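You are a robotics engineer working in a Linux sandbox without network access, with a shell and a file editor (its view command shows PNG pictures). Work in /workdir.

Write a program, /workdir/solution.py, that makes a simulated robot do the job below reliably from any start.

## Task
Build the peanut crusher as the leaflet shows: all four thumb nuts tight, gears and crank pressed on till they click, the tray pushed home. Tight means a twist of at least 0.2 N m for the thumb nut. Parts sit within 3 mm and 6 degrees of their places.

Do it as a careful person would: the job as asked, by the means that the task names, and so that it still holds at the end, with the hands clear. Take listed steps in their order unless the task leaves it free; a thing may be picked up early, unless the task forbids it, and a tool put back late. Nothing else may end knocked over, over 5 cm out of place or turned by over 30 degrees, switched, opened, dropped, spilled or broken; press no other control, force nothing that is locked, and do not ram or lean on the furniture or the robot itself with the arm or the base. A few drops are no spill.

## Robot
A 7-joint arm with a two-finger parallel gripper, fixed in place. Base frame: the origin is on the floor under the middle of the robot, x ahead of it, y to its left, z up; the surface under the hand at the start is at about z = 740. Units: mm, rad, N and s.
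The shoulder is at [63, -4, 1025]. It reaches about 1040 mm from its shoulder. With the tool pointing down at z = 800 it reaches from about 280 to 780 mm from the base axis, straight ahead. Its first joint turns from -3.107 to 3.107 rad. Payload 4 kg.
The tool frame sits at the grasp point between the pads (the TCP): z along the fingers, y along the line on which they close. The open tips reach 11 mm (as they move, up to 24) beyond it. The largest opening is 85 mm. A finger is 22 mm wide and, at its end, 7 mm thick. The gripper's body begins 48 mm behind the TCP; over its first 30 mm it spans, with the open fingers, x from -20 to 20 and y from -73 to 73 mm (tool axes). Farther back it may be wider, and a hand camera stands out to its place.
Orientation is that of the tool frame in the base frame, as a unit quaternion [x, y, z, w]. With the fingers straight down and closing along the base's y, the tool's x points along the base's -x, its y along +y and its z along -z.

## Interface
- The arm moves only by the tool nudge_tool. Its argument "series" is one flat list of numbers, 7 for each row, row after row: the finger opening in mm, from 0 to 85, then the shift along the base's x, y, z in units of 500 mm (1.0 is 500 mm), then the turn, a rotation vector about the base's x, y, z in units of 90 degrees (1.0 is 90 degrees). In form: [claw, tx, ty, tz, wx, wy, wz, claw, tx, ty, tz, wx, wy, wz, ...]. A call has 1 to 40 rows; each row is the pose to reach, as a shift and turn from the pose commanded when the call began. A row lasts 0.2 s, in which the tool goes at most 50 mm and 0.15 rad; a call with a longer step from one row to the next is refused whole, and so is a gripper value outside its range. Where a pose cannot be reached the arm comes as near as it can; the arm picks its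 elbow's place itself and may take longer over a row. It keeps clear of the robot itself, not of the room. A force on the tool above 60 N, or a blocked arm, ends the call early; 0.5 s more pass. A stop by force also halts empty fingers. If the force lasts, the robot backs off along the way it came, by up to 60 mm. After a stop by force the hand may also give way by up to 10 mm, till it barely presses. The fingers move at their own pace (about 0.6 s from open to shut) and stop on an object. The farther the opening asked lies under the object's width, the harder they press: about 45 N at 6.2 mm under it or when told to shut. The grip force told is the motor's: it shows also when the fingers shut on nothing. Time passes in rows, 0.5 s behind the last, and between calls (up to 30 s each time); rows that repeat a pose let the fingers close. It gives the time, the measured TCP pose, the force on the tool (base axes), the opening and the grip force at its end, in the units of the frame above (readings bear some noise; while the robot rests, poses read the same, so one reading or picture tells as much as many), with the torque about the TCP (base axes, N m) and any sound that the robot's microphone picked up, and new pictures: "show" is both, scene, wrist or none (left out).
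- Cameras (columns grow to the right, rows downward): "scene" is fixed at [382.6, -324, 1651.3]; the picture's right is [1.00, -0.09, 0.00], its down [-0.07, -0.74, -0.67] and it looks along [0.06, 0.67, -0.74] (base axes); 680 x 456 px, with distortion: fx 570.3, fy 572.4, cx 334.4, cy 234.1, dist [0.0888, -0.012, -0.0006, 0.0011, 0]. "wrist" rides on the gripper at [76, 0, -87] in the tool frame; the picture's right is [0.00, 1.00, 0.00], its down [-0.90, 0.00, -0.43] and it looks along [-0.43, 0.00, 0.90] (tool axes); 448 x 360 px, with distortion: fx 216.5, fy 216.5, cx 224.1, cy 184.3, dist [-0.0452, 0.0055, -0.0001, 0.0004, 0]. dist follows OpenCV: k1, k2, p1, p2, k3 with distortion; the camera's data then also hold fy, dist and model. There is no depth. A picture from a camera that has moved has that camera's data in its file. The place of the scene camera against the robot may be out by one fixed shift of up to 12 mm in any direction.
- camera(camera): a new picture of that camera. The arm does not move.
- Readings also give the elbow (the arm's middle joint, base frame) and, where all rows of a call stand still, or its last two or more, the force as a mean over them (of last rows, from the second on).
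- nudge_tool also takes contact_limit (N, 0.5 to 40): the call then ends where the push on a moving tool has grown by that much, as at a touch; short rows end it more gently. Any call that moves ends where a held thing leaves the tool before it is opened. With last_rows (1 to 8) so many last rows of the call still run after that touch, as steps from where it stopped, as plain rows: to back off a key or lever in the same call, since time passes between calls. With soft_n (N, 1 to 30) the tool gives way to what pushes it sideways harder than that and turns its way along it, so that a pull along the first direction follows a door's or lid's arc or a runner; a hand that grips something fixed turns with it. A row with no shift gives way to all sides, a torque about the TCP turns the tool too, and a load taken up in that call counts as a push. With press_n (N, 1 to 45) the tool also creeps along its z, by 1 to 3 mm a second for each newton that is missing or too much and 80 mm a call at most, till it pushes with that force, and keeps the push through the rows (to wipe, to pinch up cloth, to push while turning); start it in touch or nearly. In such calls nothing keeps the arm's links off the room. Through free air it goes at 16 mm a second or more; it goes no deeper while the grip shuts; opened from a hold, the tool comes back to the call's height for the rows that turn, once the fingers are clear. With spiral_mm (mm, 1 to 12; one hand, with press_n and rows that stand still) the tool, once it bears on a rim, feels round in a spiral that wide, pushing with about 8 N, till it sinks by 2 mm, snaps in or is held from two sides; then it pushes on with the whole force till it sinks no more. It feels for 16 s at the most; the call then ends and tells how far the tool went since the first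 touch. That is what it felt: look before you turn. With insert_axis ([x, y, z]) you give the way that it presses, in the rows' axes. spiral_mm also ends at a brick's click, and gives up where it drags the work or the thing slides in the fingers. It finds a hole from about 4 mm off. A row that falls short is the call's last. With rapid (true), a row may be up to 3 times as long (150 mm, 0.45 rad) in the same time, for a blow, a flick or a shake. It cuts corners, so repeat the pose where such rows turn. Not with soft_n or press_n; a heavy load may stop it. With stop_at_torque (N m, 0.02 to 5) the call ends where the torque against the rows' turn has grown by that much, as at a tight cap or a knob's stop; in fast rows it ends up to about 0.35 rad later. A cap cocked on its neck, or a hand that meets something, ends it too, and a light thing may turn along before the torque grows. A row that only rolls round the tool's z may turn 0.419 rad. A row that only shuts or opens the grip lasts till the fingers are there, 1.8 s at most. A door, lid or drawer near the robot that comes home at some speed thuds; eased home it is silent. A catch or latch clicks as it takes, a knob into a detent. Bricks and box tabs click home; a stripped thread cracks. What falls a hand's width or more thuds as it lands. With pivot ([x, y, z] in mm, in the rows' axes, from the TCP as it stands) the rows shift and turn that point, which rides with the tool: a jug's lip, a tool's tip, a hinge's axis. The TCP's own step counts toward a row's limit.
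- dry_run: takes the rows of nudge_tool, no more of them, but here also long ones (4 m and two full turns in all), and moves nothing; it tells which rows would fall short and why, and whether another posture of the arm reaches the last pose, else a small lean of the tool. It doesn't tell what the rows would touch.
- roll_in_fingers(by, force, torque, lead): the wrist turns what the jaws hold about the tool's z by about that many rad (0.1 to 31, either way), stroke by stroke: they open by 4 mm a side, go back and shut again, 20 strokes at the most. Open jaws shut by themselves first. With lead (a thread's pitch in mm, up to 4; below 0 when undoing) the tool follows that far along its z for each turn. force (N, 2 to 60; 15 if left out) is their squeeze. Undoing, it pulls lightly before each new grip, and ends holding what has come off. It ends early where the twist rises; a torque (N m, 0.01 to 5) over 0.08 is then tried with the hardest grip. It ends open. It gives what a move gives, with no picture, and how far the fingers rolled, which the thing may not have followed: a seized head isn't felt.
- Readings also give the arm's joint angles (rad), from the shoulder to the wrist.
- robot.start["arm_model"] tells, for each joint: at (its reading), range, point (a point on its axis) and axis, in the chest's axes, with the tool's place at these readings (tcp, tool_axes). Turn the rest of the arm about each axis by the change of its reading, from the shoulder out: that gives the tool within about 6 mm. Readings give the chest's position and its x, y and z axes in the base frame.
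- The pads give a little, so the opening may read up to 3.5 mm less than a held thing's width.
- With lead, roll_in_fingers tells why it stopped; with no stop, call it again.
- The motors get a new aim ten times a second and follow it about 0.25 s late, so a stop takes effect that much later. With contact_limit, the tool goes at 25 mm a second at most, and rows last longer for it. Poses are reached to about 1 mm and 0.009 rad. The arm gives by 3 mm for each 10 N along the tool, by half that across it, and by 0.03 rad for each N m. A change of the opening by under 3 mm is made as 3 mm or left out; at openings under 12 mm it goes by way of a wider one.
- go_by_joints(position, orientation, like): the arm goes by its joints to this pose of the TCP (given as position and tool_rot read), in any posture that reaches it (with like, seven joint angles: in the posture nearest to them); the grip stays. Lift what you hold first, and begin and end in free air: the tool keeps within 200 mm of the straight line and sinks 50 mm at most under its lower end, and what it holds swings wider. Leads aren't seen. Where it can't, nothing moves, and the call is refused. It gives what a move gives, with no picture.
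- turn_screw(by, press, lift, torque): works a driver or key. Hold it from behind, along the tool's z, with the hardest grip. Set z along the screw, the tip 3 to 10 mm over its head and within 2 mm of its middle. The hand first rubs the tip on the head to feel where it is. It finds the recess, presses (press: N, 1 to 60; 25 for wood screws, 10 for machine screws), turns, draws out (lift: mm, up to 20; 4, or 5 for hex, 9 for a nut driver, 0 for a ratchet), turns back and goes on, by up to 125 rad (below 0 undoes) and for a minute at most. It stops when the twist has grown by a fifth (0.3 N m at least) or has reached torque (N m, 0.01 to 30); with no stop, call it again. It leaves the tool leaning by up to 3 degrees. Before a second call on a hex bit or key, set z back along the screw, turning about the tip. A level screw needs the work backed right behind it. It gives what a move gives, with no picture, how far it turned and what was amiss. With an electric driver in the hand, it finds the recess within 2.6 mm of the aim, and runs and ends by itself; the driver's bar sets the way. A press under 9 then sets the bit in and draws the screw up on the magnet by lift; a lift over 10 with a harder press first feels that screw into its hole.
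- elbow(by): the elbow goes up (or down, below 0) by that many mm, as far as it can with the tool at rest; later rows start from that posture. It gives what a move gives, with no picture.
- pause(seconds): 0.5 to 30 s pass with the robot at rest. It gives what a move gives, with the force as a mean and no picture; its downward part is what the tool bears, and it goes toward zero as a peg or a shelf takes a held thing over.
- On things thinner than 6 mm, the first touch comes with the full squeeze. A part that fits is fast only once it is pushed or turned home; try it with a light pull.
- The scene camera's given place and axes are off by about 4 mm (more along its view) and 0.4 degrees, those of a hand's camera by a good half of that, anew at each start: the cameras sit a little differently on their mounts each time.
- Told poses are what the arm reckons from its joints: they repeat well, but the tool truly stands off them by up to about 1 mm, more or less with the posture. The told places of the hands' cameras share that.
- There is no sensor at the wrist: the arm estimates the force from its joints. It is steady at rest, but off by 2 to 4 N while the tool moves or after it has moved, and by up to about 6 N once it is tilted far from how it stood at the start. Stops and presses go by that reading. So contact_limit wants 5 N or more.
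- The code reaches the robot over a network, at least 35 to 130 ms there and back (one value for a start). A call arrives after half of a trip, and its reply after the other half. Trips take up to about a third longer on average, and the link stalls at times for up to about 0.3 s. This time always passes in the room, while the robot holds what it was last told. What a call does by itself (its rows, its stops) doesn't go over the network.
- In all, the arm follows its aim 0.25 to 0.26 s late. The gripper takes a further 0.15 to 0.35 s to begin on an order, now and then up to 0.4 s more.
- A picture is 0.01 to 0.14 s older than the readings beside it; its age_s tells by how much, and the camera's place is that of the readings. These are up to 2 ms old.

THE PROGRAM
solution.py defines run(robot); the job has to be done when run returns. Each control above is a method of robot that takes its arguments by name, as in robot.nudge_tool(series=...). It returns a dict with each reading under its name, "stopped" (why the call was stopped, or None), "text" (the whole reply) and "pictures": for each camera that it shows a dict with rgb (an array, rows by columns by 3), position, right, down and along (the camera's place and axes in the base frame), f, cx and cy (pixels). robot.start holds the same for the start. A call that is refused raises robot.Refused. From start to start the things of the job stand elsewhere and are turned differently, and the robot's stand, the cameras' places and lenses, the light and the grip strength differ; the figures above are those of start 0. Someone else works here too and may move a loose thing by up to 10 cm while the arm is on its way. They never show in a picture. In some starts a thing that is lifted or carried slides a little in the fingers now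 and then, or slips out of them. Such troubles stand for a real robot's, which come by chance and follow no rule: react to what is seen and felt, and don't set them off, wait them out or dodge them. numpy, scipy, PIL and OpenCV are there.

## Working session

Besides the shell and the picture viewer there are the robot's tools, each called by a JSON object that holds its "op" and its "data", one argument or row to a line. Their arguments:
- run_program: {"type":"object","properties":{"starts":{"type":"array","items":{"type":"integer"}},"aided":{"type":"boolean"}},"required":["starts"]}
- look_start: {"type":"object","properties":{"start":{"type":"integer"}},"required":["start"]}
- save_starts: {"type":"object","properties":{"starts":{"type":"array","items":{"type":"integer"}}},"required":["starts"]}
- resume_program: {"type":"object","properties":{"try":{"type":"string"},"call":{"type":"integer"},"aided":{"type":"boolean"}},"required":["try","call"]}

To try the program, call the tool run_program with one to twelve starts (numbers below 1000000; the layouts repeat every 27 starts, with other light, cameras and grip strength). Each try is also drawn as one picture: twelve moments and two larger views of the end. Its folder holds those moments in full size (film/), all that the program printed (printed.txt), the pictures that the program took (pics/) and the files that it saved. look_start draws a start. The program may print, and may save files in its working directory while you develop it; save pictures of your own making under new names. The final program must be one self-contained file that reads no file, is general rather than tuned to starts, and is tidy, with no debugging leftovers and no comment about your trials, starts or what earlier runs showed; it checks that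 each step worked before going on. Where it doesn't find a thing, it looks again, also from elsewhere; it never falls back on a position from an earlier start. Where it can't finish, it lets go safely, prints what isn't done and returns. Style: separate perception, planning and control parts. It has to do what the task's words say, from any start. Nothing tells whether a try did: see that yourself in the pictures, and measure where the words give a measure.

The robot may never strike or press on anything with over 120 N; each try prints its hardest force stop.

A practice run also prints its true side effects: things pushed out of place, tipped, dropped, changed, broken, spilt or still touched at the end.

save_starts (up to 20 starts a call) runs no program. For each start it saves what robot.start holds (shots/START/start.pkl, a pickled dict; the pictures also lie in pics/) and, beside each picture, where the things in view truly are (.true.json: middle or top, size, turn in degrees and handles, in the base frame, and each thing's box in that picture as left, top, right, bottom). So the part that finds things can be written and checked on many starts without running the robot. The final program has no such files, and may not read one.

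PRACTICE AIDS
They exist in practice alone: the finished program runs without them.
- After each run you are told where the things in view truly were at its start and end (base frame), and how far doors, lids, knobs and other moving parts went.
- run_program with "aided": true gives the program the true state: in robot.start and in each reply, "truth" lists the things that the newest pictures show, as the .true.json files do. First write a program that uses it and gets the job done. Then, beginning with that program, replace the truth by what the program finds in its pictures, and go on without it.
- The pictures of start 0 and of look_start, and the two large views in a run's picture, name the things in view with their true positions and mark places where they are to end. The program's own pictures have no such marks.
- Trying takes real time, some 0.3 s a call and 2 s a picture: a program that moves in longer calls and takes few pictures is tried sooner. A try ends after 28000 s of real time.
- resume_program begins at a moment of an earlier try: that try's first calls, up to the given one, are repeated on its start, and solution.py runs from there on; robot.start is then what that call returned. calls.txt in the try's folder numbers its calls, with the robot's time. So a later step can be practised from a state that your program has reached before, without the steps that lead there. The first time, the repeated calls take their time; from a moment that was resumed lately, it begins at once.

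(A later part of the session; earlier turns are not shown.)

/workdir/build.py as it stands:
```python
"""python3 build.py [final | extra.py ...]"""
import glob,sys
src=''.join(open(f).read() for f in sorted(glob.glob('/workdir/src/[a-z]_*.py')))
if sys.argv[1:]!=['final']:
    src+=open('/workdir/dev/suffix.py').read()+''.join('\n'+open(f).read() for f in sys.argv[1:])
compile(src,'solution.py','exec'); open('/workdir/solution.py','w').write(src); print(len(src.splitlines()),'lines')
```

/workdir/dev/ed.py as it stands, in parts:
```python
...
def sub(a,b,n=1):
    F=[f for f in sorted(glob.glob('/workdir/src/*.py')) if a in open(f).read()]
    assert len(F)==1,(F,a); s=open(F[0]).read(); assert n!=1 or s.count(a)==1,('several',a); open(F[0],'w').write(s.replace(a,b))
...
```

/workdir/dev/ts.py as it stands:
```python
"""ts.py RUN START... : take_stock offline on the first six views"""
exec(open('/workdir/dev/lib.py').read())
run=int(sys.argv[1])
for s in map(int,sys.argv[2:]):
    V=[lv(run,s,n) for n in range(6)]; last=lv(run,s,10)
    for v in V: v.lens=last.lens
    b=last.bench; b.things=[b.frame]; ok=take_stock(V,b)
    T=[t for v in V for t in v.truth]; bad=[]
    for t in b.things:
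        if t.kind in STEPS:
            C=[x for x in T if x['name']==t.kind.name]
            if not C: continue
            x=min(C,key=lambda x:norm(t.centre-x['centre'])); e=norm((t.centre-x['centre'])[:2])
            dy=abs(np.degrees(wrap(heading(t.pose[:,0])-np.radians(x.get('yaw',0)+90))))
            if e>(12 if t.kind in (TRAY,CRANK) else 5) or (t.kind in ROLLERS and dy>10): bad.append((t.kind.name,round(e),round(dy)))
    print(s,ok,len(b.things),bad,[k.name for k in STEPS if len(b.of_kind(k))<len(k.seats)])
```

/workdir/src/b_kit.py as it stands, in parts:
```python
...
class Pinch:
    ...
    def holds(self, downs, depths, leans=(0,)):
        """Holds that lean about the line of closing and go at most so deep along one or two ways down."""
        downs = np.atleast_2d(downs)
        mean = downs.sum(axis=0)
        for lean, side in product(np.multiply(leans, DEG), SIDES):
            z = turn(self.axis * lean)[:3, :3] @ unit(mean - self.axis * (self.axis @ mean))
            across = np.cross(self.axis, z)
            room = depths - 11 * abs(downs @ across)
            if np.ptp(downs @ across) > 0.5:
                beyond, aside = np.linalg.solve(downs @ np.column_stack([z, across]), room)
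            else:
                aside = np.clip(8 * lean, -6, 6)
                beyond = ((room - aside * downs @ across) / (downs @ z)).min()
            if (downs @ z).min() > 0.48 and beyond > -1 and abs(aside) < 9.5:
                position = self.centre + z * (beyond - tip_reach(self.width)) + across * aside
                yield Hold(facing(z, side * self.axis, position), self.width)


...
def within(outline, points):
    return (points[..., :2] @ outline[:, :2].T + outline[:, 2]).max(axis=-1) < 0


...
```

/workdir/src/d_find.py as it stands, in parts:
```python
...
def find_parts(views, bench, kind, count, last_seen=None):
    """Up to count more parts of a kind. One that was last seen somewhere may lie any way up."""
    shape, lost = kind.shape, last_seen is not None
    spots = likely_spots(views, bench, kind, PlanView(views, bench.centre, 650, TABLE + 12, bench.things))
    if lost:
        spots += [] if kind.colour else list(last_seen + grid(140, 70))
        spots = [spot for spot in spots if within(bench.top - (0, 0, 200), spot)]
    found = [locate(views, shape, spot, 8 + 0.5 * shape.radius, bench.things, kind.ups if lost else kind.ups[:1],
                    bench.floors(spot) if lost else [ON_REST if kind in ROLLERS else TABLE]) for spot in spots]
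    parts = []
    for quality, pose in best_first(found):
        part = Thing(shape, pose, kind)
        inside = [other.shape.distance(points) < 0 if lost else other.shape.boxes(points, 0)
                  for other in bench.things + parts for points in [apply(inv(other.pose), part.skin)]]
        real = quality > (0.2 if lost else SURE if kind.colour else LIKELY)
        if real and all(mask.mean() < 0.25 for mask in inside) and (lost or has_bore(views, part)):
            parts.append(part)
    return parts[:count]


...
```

```bash
cd /workdir/dev && cat ed.py && python3 - <<'EOF'
from ed import *
sub("""            across = np.cross(self.axis, z)
            room = depths""","""            if (downs @ z).min() < 0.48:
                continue
            across = np.cross(self.axis, z)
            room = depths""")
sub("if (downs @ z).min() > 0.48 and beyond > -1 and abs(aside) < 9.5:","if beyond > -1 and abs(aside) < 9.5:")
sub("spots = [spot for spot in spots if within(bench.top - (0, 0, 200), spot)]","spots = [spot for spot in spots if within(bench.top - (0, 0, 200), spot) and norm(spot[:2]) > 200]")
EOF
(python3 ts.py 28 128 129 130) & (python3 ts.py 28 131 132 133); wait; cd ..; python3 build.py
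```

```text
import glob
def sub(a,b,n=1):
    F=[f for f in sorted(glob.glob('/workdir/src/*.py')) if a in open(f).read()]
    assert len(F)==1,(F,a); s=open(F[0]).read(); assert n!=1 or s.count(a)==1,('several',a); open(F[0],'w').write(s.replace(a,b))
def cut(a,b,new):
    """replace from the start of a up to the start of b"""
    F=[f for f in sorted(glob.glob('/workdir/src/*.py')) if a in open(f).read()]
    assert len(F)==1,(F,a); s=open(F[0]).read(); i=s.index(a); j=s.index(b,i+1) if b else len(s); open(F[0],'w').write(s[:i]+new+s[j:])
131 True 20 [('short black roller', 16, 180), ('long silver roller', 5, 2)] []
132 True 20 [('long silver roller', 9, 4)] []
133 True 20 [('long silver roller', 8, 3)] []
128 True 20 [] []
129 True 20 [] []
130 True 20 [('long silver roller', 6, 3)] []
2202 lines
```

{"op": "run_program", "data": {
  "starts": [137,138,139,140,141,142,143,144,145,146,147,148],
  "aided": true
}}

```text
start 137: the program ran to its end; ended at 1418 s after 396 calls; force stops 1, the hardest at 60 N; side effects: none; picture: runs/030_start137/film.png
truly, at the start (base frame, mm): crusher frame middle [699.0, 167.0, 805.0], turned 148.0 degrees; bearing block middle [398.0, 430.0, 752.0], turned 163.0 degrees; bearing block middle [598.0, -34.0, 752.0], turned -148.0 degrees; bearing block middle [515.0, 363.0, 752.0], turned 112.0 degrees; bearing block middle [407.0, 149.0, 752.0], turned 12.0 degrees; long silver roller middle [386.0, 247.0, 765.0], turned -137.0 degrees; short black roller middle [433.0, 302.0, 765.0], turned -137.0 degrees; clamp bar middle [597.0, 303.0, 751.0], turned -66.0 degrees; clamp bar middle [416.0, 621.0, 751.0], turned -11.0 degrees; hopper middle [880.0, -126.0, 780.0], turned -44.0 degrees; catch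 tray middle [845.0, 56.0, 760.0], turned -53.0 degrees; thumb nut middle [333.0, 436.0, 747.0], turned 62.0 degrees; thumb nut middle [512.0, 97.0, 747.0], turned -177.0 degrees; thumb nut middle [216.0, 365.0, 747.0], turned -166.0 degrees; thumb nut middle [356.0, 502.0, 747.0], turned 81.0 degrees; small white gear middle [486.0, 188.0, 746.0], turned 61.0 degrees
truly, at the end (base frame, mm): crusher frame middle [642.0, 153.0, 805.0], turned -136.0 degrees; bearing block middle [593.0, 131.0, 840.0], turned 44.0 degrees; bearing block middle [666.0, 201.0, 840.0], turned 44.0 degrees; long silver roller middle [618.0, 156.0, 841.0], turned 134.0 degrees; short black roller middle [650.0, 135.0, 841.0], turned 134.0 degrees; clamp bar middle [605.0, 119.0, 863.0], turned -136.0 degrees; clamp bar middle [678.0, 188.0, 863.0], turned -136.0 degrees; hopper middle [642.0, 154.0, 901.0], turned 44.0 degrees; catch tray middle [635.0, 159.0, 772.0], turned -136.0 degrees; thumb nut middle [572.0, 153.0, 871.0], turned -2.0 degrees; thumb nut middle [711.0, 153.0, 871.0], turned 163.0 degrees; thumb nut middle [645.0, 222.0, 871.0], turned 114.0 degrees; thumb nut middle [639.0, 84.0, 871.0], turned 17.0 degrees; small white gear middle [579.0, 118.0, 841.0], turned 134.0 degrees; large blue gear middle [604.0, 91.0, 841.0], turned -46.0 degrees; crank middle [553.0, 95.0, 813.0], turned 133.0 degrees
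The peanut crusher is built.

start 138: the program ran to its end; ended at 1618 s after 467 calls; force stops 0; side effects: none; picture: runs/030_start138/film.png
truly, at the start (base frame, mm): crusher frame middle [705.0, -56.0, 805.0], turned -107.0 degrees; bearing block middle [508.0, 225.0, 752.0], turned 45.0 degrees; bearing block middle [503.0, -140.0, 752.0], turned 88.0 degrees; bearing block middle [693.0, 85.0, 752.0], turned 117.0 degrees; bearing block middle [464.0, -44.0, 752.0], turned 17.0 degrees; long silver roller middle [494.0, 93.0, 765.0], turned -178.0 degrees; short black roller middle [565.0, 104.0, 765.0], turned -178.0 degrees; clamp bar middle [750.0, 215.0, 751.0], turned 169.0 degrees; clamp bar middle [603.0, 370.0, 751.0], turned -88.0 degrees; hopper middle [573.0, -384.0, 780.0], turned 119.0 degrees; catch tray middle [676.0, -220.0, 760.0], turned 93.0 degrees; thumb nut middle [607.0, 430.0, 747.0], turned -151.0 degrees; thumb nut middle [456.0, 250.0, 747.0], turned 166.0 degrees; thumb nut middle [632.0, 305.0, 747.0], turned -178.0 degrees; thumb nut middle [523.0, 295.0, 747.0], turned 60.0 degrees; small white gear middle [540.0, -59.0, 746.0], turned -140.0 degrees
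truly, at the end (base frame, mm): crusher frame middle [665.0, -49.0, 805.0], turned -113.0 degrees; bearing block middle [628.0, -88.0, 840.0], turned 67.0 degrees; bearing block middle [668.0, 5.0, 840.0], turned 67.0 degrees; long silver roller middle [642.0, -56.0, 841.0], turned -23.0 degrees; short black roller middle [680.0, -62.0, 841.0], turned 157.0 degrees; clamp bar middle [684.0, -3.0, 863.0], turned 67.0 degrees; clamp bar middle [644.0, -95.0, 863.0], turned -113.0 degrees; hopper middle [665.0, -49.0, 901.0], turned 67.0 degrees; catch tray middle [656.0, -45.0, 772.0], turned -113.0 degrees; thumb nut middle [640.0, 16.0, 871.0], turned 164.0 degrees; thumb nut middle [689.0, -114.0, 871.0], turned 127.0 degrees; thumb nut middle [601.0, -76.0, 871.0], turned 2.0 degrees; small white gear middle [620.0, -106.0, 841.0], turned -23.0 degrees; large blue gear middle [655.0, -120.0, 841.0], turned 157.0 degrees; crank middle [607.0, -138.0, 813.0], turned -23.0 degrees; roller rest middle [529.0, 110.0, 746.0], turned -88.0 degrees
Trying again: the crank is not at its seat.
The peanut crusher is built.

start 139: the program ran to its end; ended at 1728 s after 478 calls; force stops 0; side effects: none; picture: runs/030_start139/film.png
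truly, at the start (base frame, mm): crusher frame middle [445.0, 39.0, 805.0], turned 38.0 degrees; bearing block middle [287.0, -106.0, 752.0], turned -179.0 degrees; bearing block middle [464.0, 494.0, 752.0], turned 118.0 degrees; bearing block middle [364.0, 376.0, 752.0], turned -88.0 degrees; bearing block middle [398.0, 456.0, 752.0], turned -89.0 degrees; long silver roller middle [407.0, 254.0, 765.0], turned -172.0 degrees; short black roller middle [477.0, 272.0, 765.0], turned -172.0 degrees; clamp bar middle [484.0, 393.0, 751.0], turned -96.0 degrees; clamp bar middle [593.0, 166.0, 751.0], turned 9.0 degrees; hopper middle [566.0, -270.0, 780.0], turned -82.0 degrees; catch tray middle [507.0, -134.0, 760.0], turned -94.0 degrees; thumb nut middle [533.0, 509.0, 747.0], turned -148.0 degrees; thumb nut middle [717.0, 234.0, 747.0], turned 137.0 degrees; thumb nut middle [312.0, 314.0, 747.0], turned 161.0 degrees; thumb nut middle [618.0, 405.0, 747.0], turned -15.0 degrees; small white gear middle [408.0, -245.0, 746.0], turned -60.0 degrees
truly, at the end (base frame, mm): crusher frame middle [505.0, 84.0, 805.0], turned -131.0 degrees; bearing block middle [524.0, 135.0, 840.0], turned -131.0 degrees; bearing block middle [458.0, 58.0, 840.0], turned -131.0 degrees; long silver roller middle [481.0, 85.0, 841.0], turned 139.0 degrees; short black roller middle [515.0, 67.0, 841.0], turned 139.0 degrees; clamp bar middle [472.0, 47.0, 863.0], turned -131.0 degrees; clamp bar middle [538.0, 122.0, 863.0], turned 49.0 degrees; hopper middle [505.0, 84.0, 901.0], turned 49.0 degrees; catch tray middle [499.0, 92.0, 772.0], turned -131.0 degrees; thumb nut middle [436.0, 78.0, 871.0], turned 154.0 degrees; thumb nut middle [574.0, 91.0, 871.0], turned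 110.0 degrees; thumb nut middle [509.0, 15.0, 871.0], turned 79.0 degrees; thumb nut middle [501.0, 154.0, 871.0], turned -90.0 degrees; small white gear middle [445.0, 44.0, 841.0], turned 139.0 degrees; large blue gear middle [474.0, 20.0, 841.0], turned -41.0 degrees; crank middle [421.0, 18.0, 813.0], turned 139.0 degrees
Trying again: the thumb nut was missed.
Trying again: a part slipped out of the fingers.
Trying again: the large blue gear does not show in the fingers.
Trying again: a part slipped out of the fingers.
The peanut crusher is built.

start 140: the program ran to its end; ended at 1389 s after 364 calls; force stops 0; side effects: none; picture: runs/030_start140/film.png
truly, at the start (base frame, mm): crusher frame middle [565.0, 267.0, 805.0], turned 38.0 degrees; bearing block middle [210.0, 243.0, 752.0], turned 76.0 degrees; bearing block middle [237.0, 300.0, 752.0], turned -85.0 degrees; bearing block middle [401.0, 198.0, 752.0], turned -10.0 degrees; bearing block middle [149.0, 390.0, 752.0], turned 29.0 degrees; long silver roller middle [315.0, 329.0, 765.0], turned -145.0 degrees; short black roller middle [369.0, 378.0, 765.0], turned -145.0 degrees; clamp bar middle [269.0, 512.0, 751.0], turned -42.0 degrees; clamp bar middle [424.0, 468.0, 751.0], turned 2.0 degrees; hopper middle [813.0, -3.0, 780.0], turned 175.0 degrees; catch tray middle [717.0, 150.0, 760.0], turned -39.0 degrees; thumb nut middle [135.0, 535.0, 747.0], turned 85.0 degrees; thumb nut middle [241.0, 590.0, 747.0], turned -161.0 degrees; thumb nut middle [489.0, 550.0, 747.0], turned -94.0 degrees; thumb nut middle [577.0, 436.0, 747.0], turned 127.0 degrees; small white gear middle [297.0, 219.0, 746.0], turned -130.0 degrees
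truly, at the end (base frame, mm): crusher frame middle [563.0, 263.0, 805.0], turned -94.0 degrees; bearing block middle [549.0, 315.0, 840.0], turned 86.0 degrees; bearing block middle [541.0, 215.0, 840.0], turned -94.0 degrees; long silver roller middle [544.0, 250.0, 841.0], turned 176.0 degrees; short black roller middle [582.0, 256.0, 841.0], turned 176.0 degrees; clamp bar middle [559.0, 214.0, 863.0], turned -94.0 degrees; clamp bar middle [567.0, 314.0, 863.0], turned -94.0 degrees; hopper middle [563.0, 264.0, 901.0], turned -94.0 degrees; catch tray middle [554.0, 265.0, 772.0], turned -94.0 degrees; thumb nut middle [615.0, 310.0, 871.0], turned 20.0 degrees; thumb nut middle [607.0, 210.0, 871.0], turned 136.0 degrees; thumb nut middle [519.0, 317.0, 871.0], turned -136.0 degrees; thumb nut middle [512.0, 217.0, 871.0], turned 87.0 degrees; small white gear middle [540.0, 195.0, 841.0], turned -4.0 degrees; large blue gear middle [577.0, 193.0, 841.0], turned 176.0 degrees; crank middle [539.0, 160.0, 813.0], turned -4.0 degrees
The peanut crusher is built.

start 141: the program ran to its end; ended at 1694 s after 492 calls; force stops 0; side effects: none; picture: runs/030_start141/film.png
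truly, at the start (base frame, mm): crusher frame middle [643.0, 85.0, 805.0], turned -143.0 degrees; bearing block middle [306.0, 148.0, 752.0], turned 97.0 degrees; bearing block middle [387.0, 401.0, 752.0], turned 0.0 degrees; bearing block middle [442.0, 118.0, 752.0], turned -80.0 degrees; long silver roller middle [364.0, 207.0, 765.0], turned -113.0 degrees; short black roller middle [384.0, 276.0, 765.0], turned -113.0 degrees; clamp bar middle [512.0, 291.0, 751.0], turned -140.0 degrees; clamp bar middle [409.0, 554.0, 751.0], turned -112.0 degrees; hopper middle [900.0, 81.0, 780.0], turned -127.0 degrees; catch tray middle [773.0, 186.0, 760.0], turned -129.0 degrees; thumb nut middle [476.0, 411.0, 747.0], turned -62.0 degrees; thumb nut middle [294.0, 443.0, 747.0], turned -123.0 degrees; thumb nut middle [306.0, 387.0, 747.0], turned -63.0 degrees; thumb nut middle [330.0, 477.0, 747.0], turned 1.0 degrees; small white gear middle [506.0, 189.0, 746.0], turned -166.0 degrees; large blue gear middle [609.0, -79.0, 746.0], turned 12.0 degrees
truly, at the end (base frame, mm): crusher frame middle [648.0, 87.0, 805.0], turned -143.0 degrees; bearing block middle [619.0, 41.0, 840.0], turned 38.0 degrees; bearing block middle [596.0, 71.0, 840.0], turned -143.0 degrees; bearing block middle [677.0, 132.0, 840.0], turned 37.0 degrees; long silver roller middle [624.0, 92.0, 841.0], turned 127.0 degrees; short black roller middle [654.0, 68.0, 841.0], turned -53.0 degrees; clamp bar middle [609.0, 56.0, 863.0], turned -142.0 degrees; clamp bar middle [688.0, 117.0, 863.0], turned -143.0 degrees; hopper middle [648.0, 88.0, 901.0], turned -143.0 degrees; catch tray middle [641.0, 93.0, 772.0], turned -143.0 degrees; thumb nut middle [637.0, 18.0, 871.0], turned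 -98.0 degrees; thumb nut middle [658.0, 155.0, 871.0], turned 166.0 degrees; thumb nut middle [717.0, 79.0, 871.0], turned -145.0 degrees; thumb nut middle [579.0, 94.0, 871.0], turned -84.0 degrees; small white gear middle [581.0, 59.0, 841.0], turned -53.0 degrees; large blue gear middle [603.0, 30.0, 841.0], turned 127.0 degrees
Trying again: a part slipped out of the fingers.
Trying again: the thumb nut did not take on its stud.
The peanut crusher is built.

start 142: the program ran to its end; ended at 1599 s after 457 calls; force stops 0; side effects: none; picture: runs/030_start142/film.png
truly, at the start (base frame, mm): crusher frame middle [665.0, 187.0, 805.0], turned -49.0 degrees; bearing block middle [529.0, 98.0, 752.0], turned 57.0 degrees; bearing block middle [503.0, 56.0, 752.0], turned 102.0 degrees; bearing block middle [410.0, 401.0, 752.0], turned 107.0 degrees; bearing block middle [469.0, 135.0, 752.0], turned 178.0 degrees; long silver roller middle [466.0, 266.0, 765.0], turned -139.0 degrees; short black roller middle [515.0, 320.0, 765.0], turned -139.0 degrees; clamp bar middle [581.0, 407.0, 751.0], turned 177.0 degrees; clamp bar middle [502.0, 558.0, 751.0], turned 67.0 degrees; hopper middle [897.0, -88.0, 780.0], turned -146.0 degrees; catch tray middle [862.0, 106.0, 760.0], turned -48.0 degrees; thumb nut middle [420.0, 174.0, 747.0], turned -146.0 degrees; thumb nut middle [650.0, 357.0, 747.0], turned -155.0 degrees; thumb nut middle [235.0, 399.0, 747.0], turned -152.0 degrees; thumb nut middle [312.0, 462.0, 747.0], turned 41.0 degrees; small white gear middle [736.0, -41.0, 746.0], turned -53.0 degrees
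truly, at the end (base frame, mm): crusher frame middle [641.0, 174.0, 805.0], turned -136.0 degrees; bearing block middle [592.0, 151.0, 840.0], turned 45.0 degrees; bearing block middle [664.0, 222.0, 840.0], turned -135.0 degrees; long silver roller middle [617.0, 176.0, 841.0], turned 135.0 degrees; short black roller middle [650.0, 155.0, 841.0], turned 134.0 degrees; clamp bar middle [606.0, 138.0, 863.0], turned -135.0 degrees; clamp bar middle [678.0, 209.0, 863.0], turned 44.0 degrees; hopper middle [642.0, 174.0, 901.0], turned 44.0 degrees; catch tray middle [634.0, 180.0, 772.0], turned -136.0 degrees; thumb nut middle [643.0, 243.0, 871.0], turned -151.0 degrees; thumb nut middle [639.0, 104.0, 871.0], turned 173.0 degrees; thumb nut middle [710.0, 174.0, 871.0], turned 148.0 degrees; thumb nut middle [572.0, 173.0, 871.0], turned -30.0 degrees; small white gear middle [578.0, 138.0, 841.0], turned 135.0 degrees; large blue gear middle [605.0, 111.0, 841.0], turned 135.0 degrees; crank middle [553.0, 114.0, 813.0], turned 134.0 degrees
Trying again: the large blue gear was missed.
Trying again: the crank is not at its seat.
The peanut crusher is built.

start 143: the program ran to its end; ended at 1514 s after 430 calls; force stops 0; side effects: none; picture: runs/030_start143/film.png
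truly, at the start (base frame, mm): crusher frame middle [575.0, 250.0, 805.0], turned -45.0 degrees; bearing block middle [402.0, 162.0, 752.0], turned -62.0 degrees; bearing block middle [461.0, 199.0, 752.0], turned 27.0 degrees; bearing block middle [464.0, 126.0, 752.0], turned 118.0 degrees; bearing block middle [486.0, 536.0, 752.0], turned 57.0 degrees; long silver roller middle [336.0, 305.0, 765.0], turned -142.0 degrees; short black roller middle [388.0, 356.0, 765.0], turned -142.0 degrees; clamp bar middle [211.0, 535.0, 751.0], turned -7.0 degrees; clamp bar middle [598.0, 397.0, 751.0], turned -119.0 degrees; hopper middle [951.0, 120.0, 780.0], turned -107.0 degrees; catch tray middle [722.0, 132.0, 760.0], turned 9.0 degrees; thumb nut middle [277.0, 260.0, 747.0], turned 157.0 degrees; thumb nut middle [336.0, 603.0, 747.0], turned -29.0 degrees; thumb nut middle [430.0, 467.0, 747.0], turned 59.0 degrees; thumb nut middle [259.0, 434.0, 747.0], turned -61.0 degrees; small white gear middle [573.0, 41.0, 746.0], turned 138.0 degrees
truly, at the end (base frame, mm): crusher frame middle [567.0, 315.0, 805.0], turned -79.0 degrees; bearing block middle [540.0, 361.0, 840.0], turned -79.0 degrees; bearing block middle [558.0, 262.0, 840.0], turned 101.0 degrees; long silver roller middle [552.0, 297.0, 841.0], turned -169.0 degrees; short black roller middle [587.0, 312.0, 841.0], turned -169.0 degrees; clamp bar middle [576.0, 265.0, 863.0], turned -79.0 degrees; clamp bar middle [558.0, 365.0, 863.0], turned -80.0 degrees; hopper middle [568.0, 316.0, 901.0], turned -80.0 degrees; catch tray middle [558.0, 313.0, 772.0], turned -79.0 degrees; thumb nut middle [510.0, 355.0, 871.0], turned 127.0 degrees; thumb nut middle [529.0, 257.0, 871.0], turned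 -86.0 degrees; thumb nut middle [623.0, 275.0, 871.0], turned 20.0 degrees; thumb nut middle [605.0, 373.0, 871.0], turned -112.0 degrees; small white gear middle [562.0, 243.0, 841.0], turned 11.0 degrees; large blue gear middle [599.0, 250.0, 841.0], turned -169.0 degrees; crank middle [568.0, 209.0, 813.0], turned -170.0 degrees
The peanut crusher is built.

start 144: the program ran to its end; ended at 1976 s after 588 calls; force stops 0; side effects: none; picture: runs/030_start144/film.png
truly, at the start (base frame, mm): crusher frame middle [528.0, 239.0, 805.0], turned 95.0 degrees; bearing block middle [375.0, 430.0, 752.0], turned -154.0 degrees; bearing block middle [615.0, 440.0, 752.0], turned 177.0 degrees; bearing block middle [338.0, 226.0, 752.0], turned -85.0 degrees; bearing block middle [340.0, 538.0, 752.0], turned -24.0 degrees; long silver roller middle [463.0, 429.0, 765.0], turned 180.0 degrees; short black roller middle [535.0, 438.0, 765.0], turned 180.0 degrees; clamp bar middle [548.0, 658.0, 751.0], turned 68.0 degrees; clamp bar middle [399.0, 196.0, 751.0], turned 173.0 degrees; hopper middle [485.0, -127.0, 780.0], turned 18.0 degrees; catch tray middle [497.0, 34.0, 760.0], turned 108.0 degrees; thumb nut middle [685.0, 497.0, 747.0], turned 167.0 degrees; thumb nut middle [665.0, 295.0, 747.0], turned -50.0 degrees; thumb nut middle [477.0, 564.0, 747.0], turned -34.0 degrees; thumb nut middle [391.0, 605.0, 747.0], turned 159.0 degrees; small white gear middle [631.0, 70.0, 746.0], turned 61.0 degrees
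truly, at the end (base frame, mm): crusher frame middle [570.0, 195.0, 805.0], turned -116.0 degrees; bearing block middle [532.0, 157.0, 840.0], turned -116.0 degrees; bearing block middle [575.0, 248.0, 840.0], turned 64.0 degrees; long silver roller middle [547.0, 189.0, 841.0], turned 154.0 degrees; short black roller middle [584.0, 181.0, 841.0], turned 154.0 degrees; clamp bar middle [592.0, 240.0, 863.0], turned 64.0 degrees; clamp bar middle [548.0, 150.0, 863.0], turned 64.0 degrees; hopper middle [570.0, 195.0, 901.0], turned 64.0 degrees; catch tray middle [562.0, 199.0, 772.0], turned -116.0 degrees; thumb nut middle [548.0, 261.0, 871.0], turned 143.0 degrees; thumb nut middle [592.0, 129.0, 871.0], turned -78.0 degrees; thumb nut middle [635.0, 219.0, 871.0], turned -75.0 degrees; thumb nut middle [505.0, 171.0, 871.0], turned 102.0 degrees; small white gear middle [523.0, 140.0, 841.0], turned 154.0 degrees; large blue gear middle [557.0, 124.0, 841.0], turned -26.0 degrees; crank middle [507.0, 108.0, 813.0], turned 154.0 degrees
Trying again: a part slipped out of the fingers.
Trying again: the bearing block was missed.
Trying again: the bearing block was missed.
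Trying again: the bearing block was missed.
Trying again: the bearing block was missed.
Trying again: the bearing block is out of reach.
Trying again: a part slipped out of the fingers.
The peanut crusher is built.

start 145: the program ran to its end; ended at 1470 s after 414 calls; force stops 0; side effects: none; picture: runs/030_start145/film.png
truly, at the start (base frame, mm): crusher frame middle [573.0, 197.0, 805.0], turned -34.0 degrees; bearing block middle [503.0, 450.0, 752.0], turned 152.0 degrees; bearing block middle [462.0, 119.0, 752.0], turned -49.0 degrees; bearing block middle [447.0, 485.0, 752.0], turned 117.0 degrees; bearing block middle [430.0, 239.0, 752.0], turned 68.0 degrees; long silver roller middle [321.0, 267.0, 765.0], turned -134.0 degrees; short black roller middle [365.0, 324.0, 765.0], turned -134.0 degrees; clamp bar middle [620.0, 357.0, 751.0], turned -111.0 degrees; clamp bar middle [544.0, 547.0, 751.0], turned -36.0 degrees; hopper middle [852.0, 5.0, 780.0], turned -152.0 degrees; catch tray middle [768.0, 135.0, 760.0], turned 144.0 degrees; thumb nut middle [265.0, 444.0, 747.0], turned -92.0 degrees; thumb nut middle [248.0, 512.0, 747.0], turned 135.0 degrees; thumb nut middle [359.0, 557.0, 747.0], turned -121.0 degrees; thumb nut middle [491.0, 310.0, 747.0], turned -54.0 degrees; small white gear middle [673.0, 53.0, 746.0], turned 177.0 degrees
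truly, at the end (base frame, mm): crusher frame middle [601.0, 211.0, 805.0], turned -98.0 degrees; bearing block middle [576.0, 164.0, 840.0], turned 83.0 degrees; bearing block middle [589.0, 263.0, 840.0], turned 83.0 degrees; long silver roller middle [581.0, 198.0, 841.0], turned 173.0 degrees; short black roller middle [619.0, 202.0, 841.0], turned 172.0 degrees; clamp bar middle [594.0, 161.0, 863.0], turned -98.0 degrees; clamp bar middle [608.0, 260.0, 863.0], turned -98.0 degrees; hopper middle [601.0, 212.0, 901.0], turned -98.0 degrees; catch tray middle [592.0, 211.0, 772.0], turned -98.0 degrees; thumb nut middle [560.0, 267.0, 871.0], turned -147.0 degrees; thumb nut middle [655.0, 254.0, 871.0], turned 64.0 degrees; thumb nut middle [642.0, 155.0, 871.0], turned 169.0 degrees; thumb nut middle [547.0, 168.0, 871.0], turned 153.0 degrees; small white gear middle [574.0, 144.0, 841.0], turned -7.0 degrees; large blue gear middle [611.0, 139.0, 841.0], turned 173.0 degrees; crank middle [568.0, 110.0, 813.0], turned 172.0 degrees
Trying again: the large blue gear is not where it was.
The peanut crusher is built.

start 146: the program ran to its end; ended at 2339 s after 803 calls; force stops 0; side effects: none; picture: runs/030_start146/film.png
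truly, at the start (base frame, mm): crusher frame middle [464.0, -97.0, 805.0], turned -177.0 degrees; bearing block middle [470.0, 75.0, 752.0], turned 171.0 degrees; bearing block middle [509.0, 23.0, 752.0], turned 113.0 degrees; bearing block middle [644.0, 434.0, 752.0], turned 64.0 degrees; bearing block middle [548.0, 172.0, 752.0], turned -82.0 degrees; long silver roller middle [380.0, 193.0, 765.0], turned 173.0 degrees; short black roller middle [452.0, 193.0, 765.0], turned 173.0 degrees; clamp bar middle [373.0, 345.0, 751.0], turned 93.0 degrees; clamp bar middle [519.0, 338.0, 751.0], turned -136.0 degrees; hopper middle [440.0, -340.0, 780.0], turned -109.0 degrees; catch tray middle [623.0, 46.0, 760.0], turned 1.0 degrees; thumb nut middle [638.0, 239.0, 747.0], turned -11.0 degrees; thumb nut middle [717.0, 142.0, 747.0], turned -81.0 degrees; thumb nut middle [507.0, 443.0, 747.0], turned 99.0 degrees; thumb nut middle [301.0, 196.0, 747.0], turned -52.0 degrees; small white gear middle [519.0, 73.0, 746.0], turned 161.0 degrees
truly, at the end (base frame, mm): crusher frame middle [511.0, -106.0, 805.0], turned -154.0 degrees; bearing block middle [457.0, -111.0, 840.0], turned -154.0 degrees; bearing block middle [548.0, -67.0, 840.0], turned 26.0 degrees; long silver roller middle [489.0, -96.0, 841.0], turned 116.0 degrees; short black roller middle [513.0, -125.0, 841.0], turned 116.0 degrees; clamp bar middle [556.0, -83.0, 863.0], turned 26.0 degrees; clamp bar middle [465.0, -127.0, 863.0], turned -154.0 degrees; hopper middle [511.0, -106.0, 901.0], turned 26.0 degrees; catch tray middle [506.0, -98.0, 772.0], turned -154.0 degrees; thumb nut middle [487.0, -171.0, 871.0], turned -72.0 degrees; thumb nut middle [577.0, -127.0, 871.0], turned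 -93.0 degrees; thumb nut middle [445.0, -85.0, 871.0], turned 21.0 degrees; thumb nut middle [535.0, -41.0, 871.0], turned -115.0 degrees; small white gear middle [440.0, -120.0, 841.0], turned -64.0 degrees; large blue gear middle [457.0, -153.0, 841.0], turned 116.0 degrees; crank middle [408.0, -135.0, 813.0], turned 115.0 degrees
Trying again: the frame is not in place.
Trying again: a part slipped out of the fingers.
Trying again: a part slipped out of the fingers.
The peanut crusher is built.

start 147: the program ran to its end; ended at 1514 s after 417 calls; force stops 0; side effects: none; picture: runs/030_start147/film.png
truly, at the start (base frame, mm): crusher frame middle [618.0, 143.0, 805.0], turned -42.0 degrees; bearing block middle [252.0, 229.0, 752.0], turned 139.0 degrees; bearing block middle [438.0, 493.0, 752.0], turned 65.0 degrees; bearing block middle [235.0, 322.0, 752.0], turned -48.0 degrees; bearing block middle [344.0, 162.0, 752.0], turned -29.0 degrees; long silver roller middle [415.0, 199.0, 765.0], turned -130.0 degrees; short black roller middle [454.0, 260.0, 765.0], turned -130.0 degrees; clamp bar middle [517.0, 309.0, 751.0], turned -155.0 degrees; clamp bar middle [655.0, 302.0, 751.0], turned 21.0 degrees; hopper middle [783.0, -191.0, 780.0], turned 77.0 degrees; catch tray middle [783.0, 51.0, 760.0], turned 123.0 degrees; thumb nut middle [439.0, 377.0, 747.0], turned 23.0 degrees; thumb nut middle [297.0, 498.0, 747.0], turned -110.0 degrees; thumb nut middle [351.0, 467.0, 747.0], turned 15.0 degrees; thumb nut middle [505.0, 425.0, 747.0], turned -76.0 degrees; small white gear middle [652.0, -36.0, 746.0], turned -137.0 degrees
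truly, at the end (base frame, mm): crusher frame middle [627.0, 144.0, 805.0], turned -116.0 degrees; bearing block middle [633.0, 198.0, 840.0], turned 64.0 degrees; bearing block middle [589.0, 107.0, 840.0], turned -116.0 degrees; long silver roller middle [604.0, 139.0, 841.0], turned 154.0 degrees; short black roller middle [642.0, 130.0, 841.0], turned 154.0 degrees; clamp bar middle [605.0, 100.0, 863.0], turned -116.0 degrees; clamp bar middle [649.0, 190.0, 863.0], turned 64.0 degrees; hopper middle [628.0, 145.0, 901.0], turned 64.0 degrees; catch tray middle [619.0, 147.0, 772.0], turned -116.0 degrees; thumb nut middle [562.0, 121.0, 871.0], turned -22.0 degrees; thumb nut middle [607.0, 210.0, 871.0], turned -171.0 degrees; thumb nut middle [693.0, 168.0, 871.0], turned -41.0 degrees; thumb nut middle [648.0, 78.0, 871.0], turned -133.0 degrees; small white gear middle [580.0, 90.0, 841.0], turned -26.0 degrees; large blue gear middle [614.0, 73.0, 841.0], turned -26.0 degrees; crank middle [564.0, 58.0, 813.0], turned 148.0 degrees
The peanut crusher is built.

start 148: the program ran to its end; ended at 1471 s after 423 calls; force stops 1, the hardest at 60 N; side effects: none; picture: runs/030_start148/film.png
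truly, at the start (base frame, mm): crusher frame middle [447.0, 254.0, 805.0], turned -46.0 degrees; bearing block middle [558.0, 410.0, 752.0], turned -58.0 degrees; bearing block middle [378.0, 153.0, 752.0], turned -23.0 degrees; bearing block middle [132.0, 567.0, 752.0], turned 178.0 degrees; bearing block middle [286.0, 384.0, 752.0], turned 114.0 degrees; long silver roller middle [373.0, 451.0, 765.0], turned -139.0 degrees; short black roller middle [422.0, 505.0, 765.0], turned -139.0 degrees; clamp bar middle [217.0, 463.0, 751.0], turned 59.0 degrees; clamp bar middle [288.0, 743.0, 751.0], turned 25.0 degrees; hopper middle [750.0, 169.0, 780.0], turned 145.0 degrees; catch tray middle [551.0, 95.0, 760.0], turned -43.0 degrees; thumb nut middle [362.0, 655.0, 747.0], turned -81.0 degrees; thumb nut middle [269.0, 534.0, 747.0], turned -104.0 degrees; thumb nut middle [397.0, 691.0, 747.0], turned 34.0 degrees; thumb nut middle [522.0, 484.0, 747.0], turned -32.0 degrees; small white gear middle [590.0, 327.0, 746.0], turned -82.0 degrees
truly, at the end (base frame, mm): crusher frame middle [476.0, 278.0, 805.0], turned -95.0 degrees; bearing block middle [453.0, 230.0, 840.0], turned -95.0 degrees; bearing block middle [461.0, 330.0, 840.0], turned 85.0 degrees; long silver roller middle [456.0, 264.0, 841.0], turned 175.0 degrees; short black roller middle [494.0, 270.0, 841.0], turned 175.0 degrees; clamp bar middle [471.0, 228.0, 863.0], turned -95.0 degrees; clamp bar middle [479.0, 329.0, 863.0], turned -94.0 degrees; hopper middle [476.0, 279.0, 901.0], turned -95.0 degrees; catch tray middle [466.0, 278.0, 772.0], turned -95.0 degrees; thumb nut middle [528.0, 324.0, 871.0], turned -132.0 degrees; thumb nut middle [519.0, 224.0, 871.0], turned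 -169.0 degrees; thumb nut middle [432.0, 332.0, 871.0], turned -8.0 degrees; thumb nut middle [424.0, 232.0, 871.0], turned -67.0 degrees; small white gear middle [451.0, 210.0, 841.0], turned 175.0 degrees; large blue gear middle [489.0, 207.0, 841.0], turned -5.0 degrees; crank middle [447.0, 175.0, 813.0], turned 175.0 degrees
Trying again: the small white gear is out of reach.
The peanut crusher is built.
```

```bash
cd /workdir; ls runs/030_start147 | grep -v pkl; cat runs/030_start147/printed.txt | head; grep -n "STOP" runs/030_start137/log.txt | grep -v "contact\|touch\|twist" | cut -c1-260;  grep -n "STOP" runs/030_start148/log.txt | grep -v "contact\|touch\|twist" | cut -c1-260; cat dev/sm.sh dev/lg.sh
```

```text
calls.txt
film
film.png
log.txt
pics
printed.txt
solution.py
The peanut crusher is built.
569:  #327 t1284 3r o15 d[0.0, -0.0, 0.1] err[11.1, 11.5, -0.4] {'rapid': False} p[583.0, 70.2, 839.5] F[-2.1, -0.2, 2.8] w14.3 q[-0.7, 1.3, -0.2, 2.1, -1.8, 1.4, -0.8] HEARD snap STOP stopped in row 2: the force on the tool passed its limit at 60 N (the readi
643:  #360 t1351 3r o15 d[-0.1, -0.1, -0.0] err[1.3, 16.3, -0.4] {'rapid': False} p[485.2, 177.1, 840.6] F[-0.1, -0.7, 2.5] w15.2 q[-0.6, 1.3, -0.4, 1.8, -1.2, 1.3, -2.3] HEARD snap STOP stopped in row 2: the force on the tool passed its limit at 60 N (the rea
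#!/bin/bash
# summary of a log without plain motion lines: sm.sh RUN START FROM TO
f=/workdir/runs/$(printf %03d $1)_start$2/log.txt
sed -n "${3:-1},${4:-\$}p" $f | grep -nE "^ *[<>!]|STOP|HEARD|SHORT|REFUSED|Error|view" | grep -vE "view|< approach|< take|< aim|> close_on|> take|> confirm|> insert|close_on True" | sed -E 's/ St\(.*//; s/\.0([],])/\1/g; s/, /,/g; s/-0([],])/0\1/g; s/\([0-9.]+s\)//; s/ q\[[^]]*\]//; s/stopped in row/r/; s/the force on the tool changed by as much as was asked.*/touch/; s/ +/ /g; s/TRUE \[[^]]*\]//' | cut -c1-${5:-170}
#!/bin/bash
# lg.sh RUN START PATTERN before after [width] : log lines round the first match
f=/workdir/runs/$(printf %03d $1)_start$2/log.txt
grep -n -m${7:-1} -B$4 -A$5 -E "$3" $f | sed -E 's/ St\(.*//; s/\.0([],])/\1/g; s/, /,/g; s/-0([],])/0\1/g' | cut -c1-${6:-190}
```

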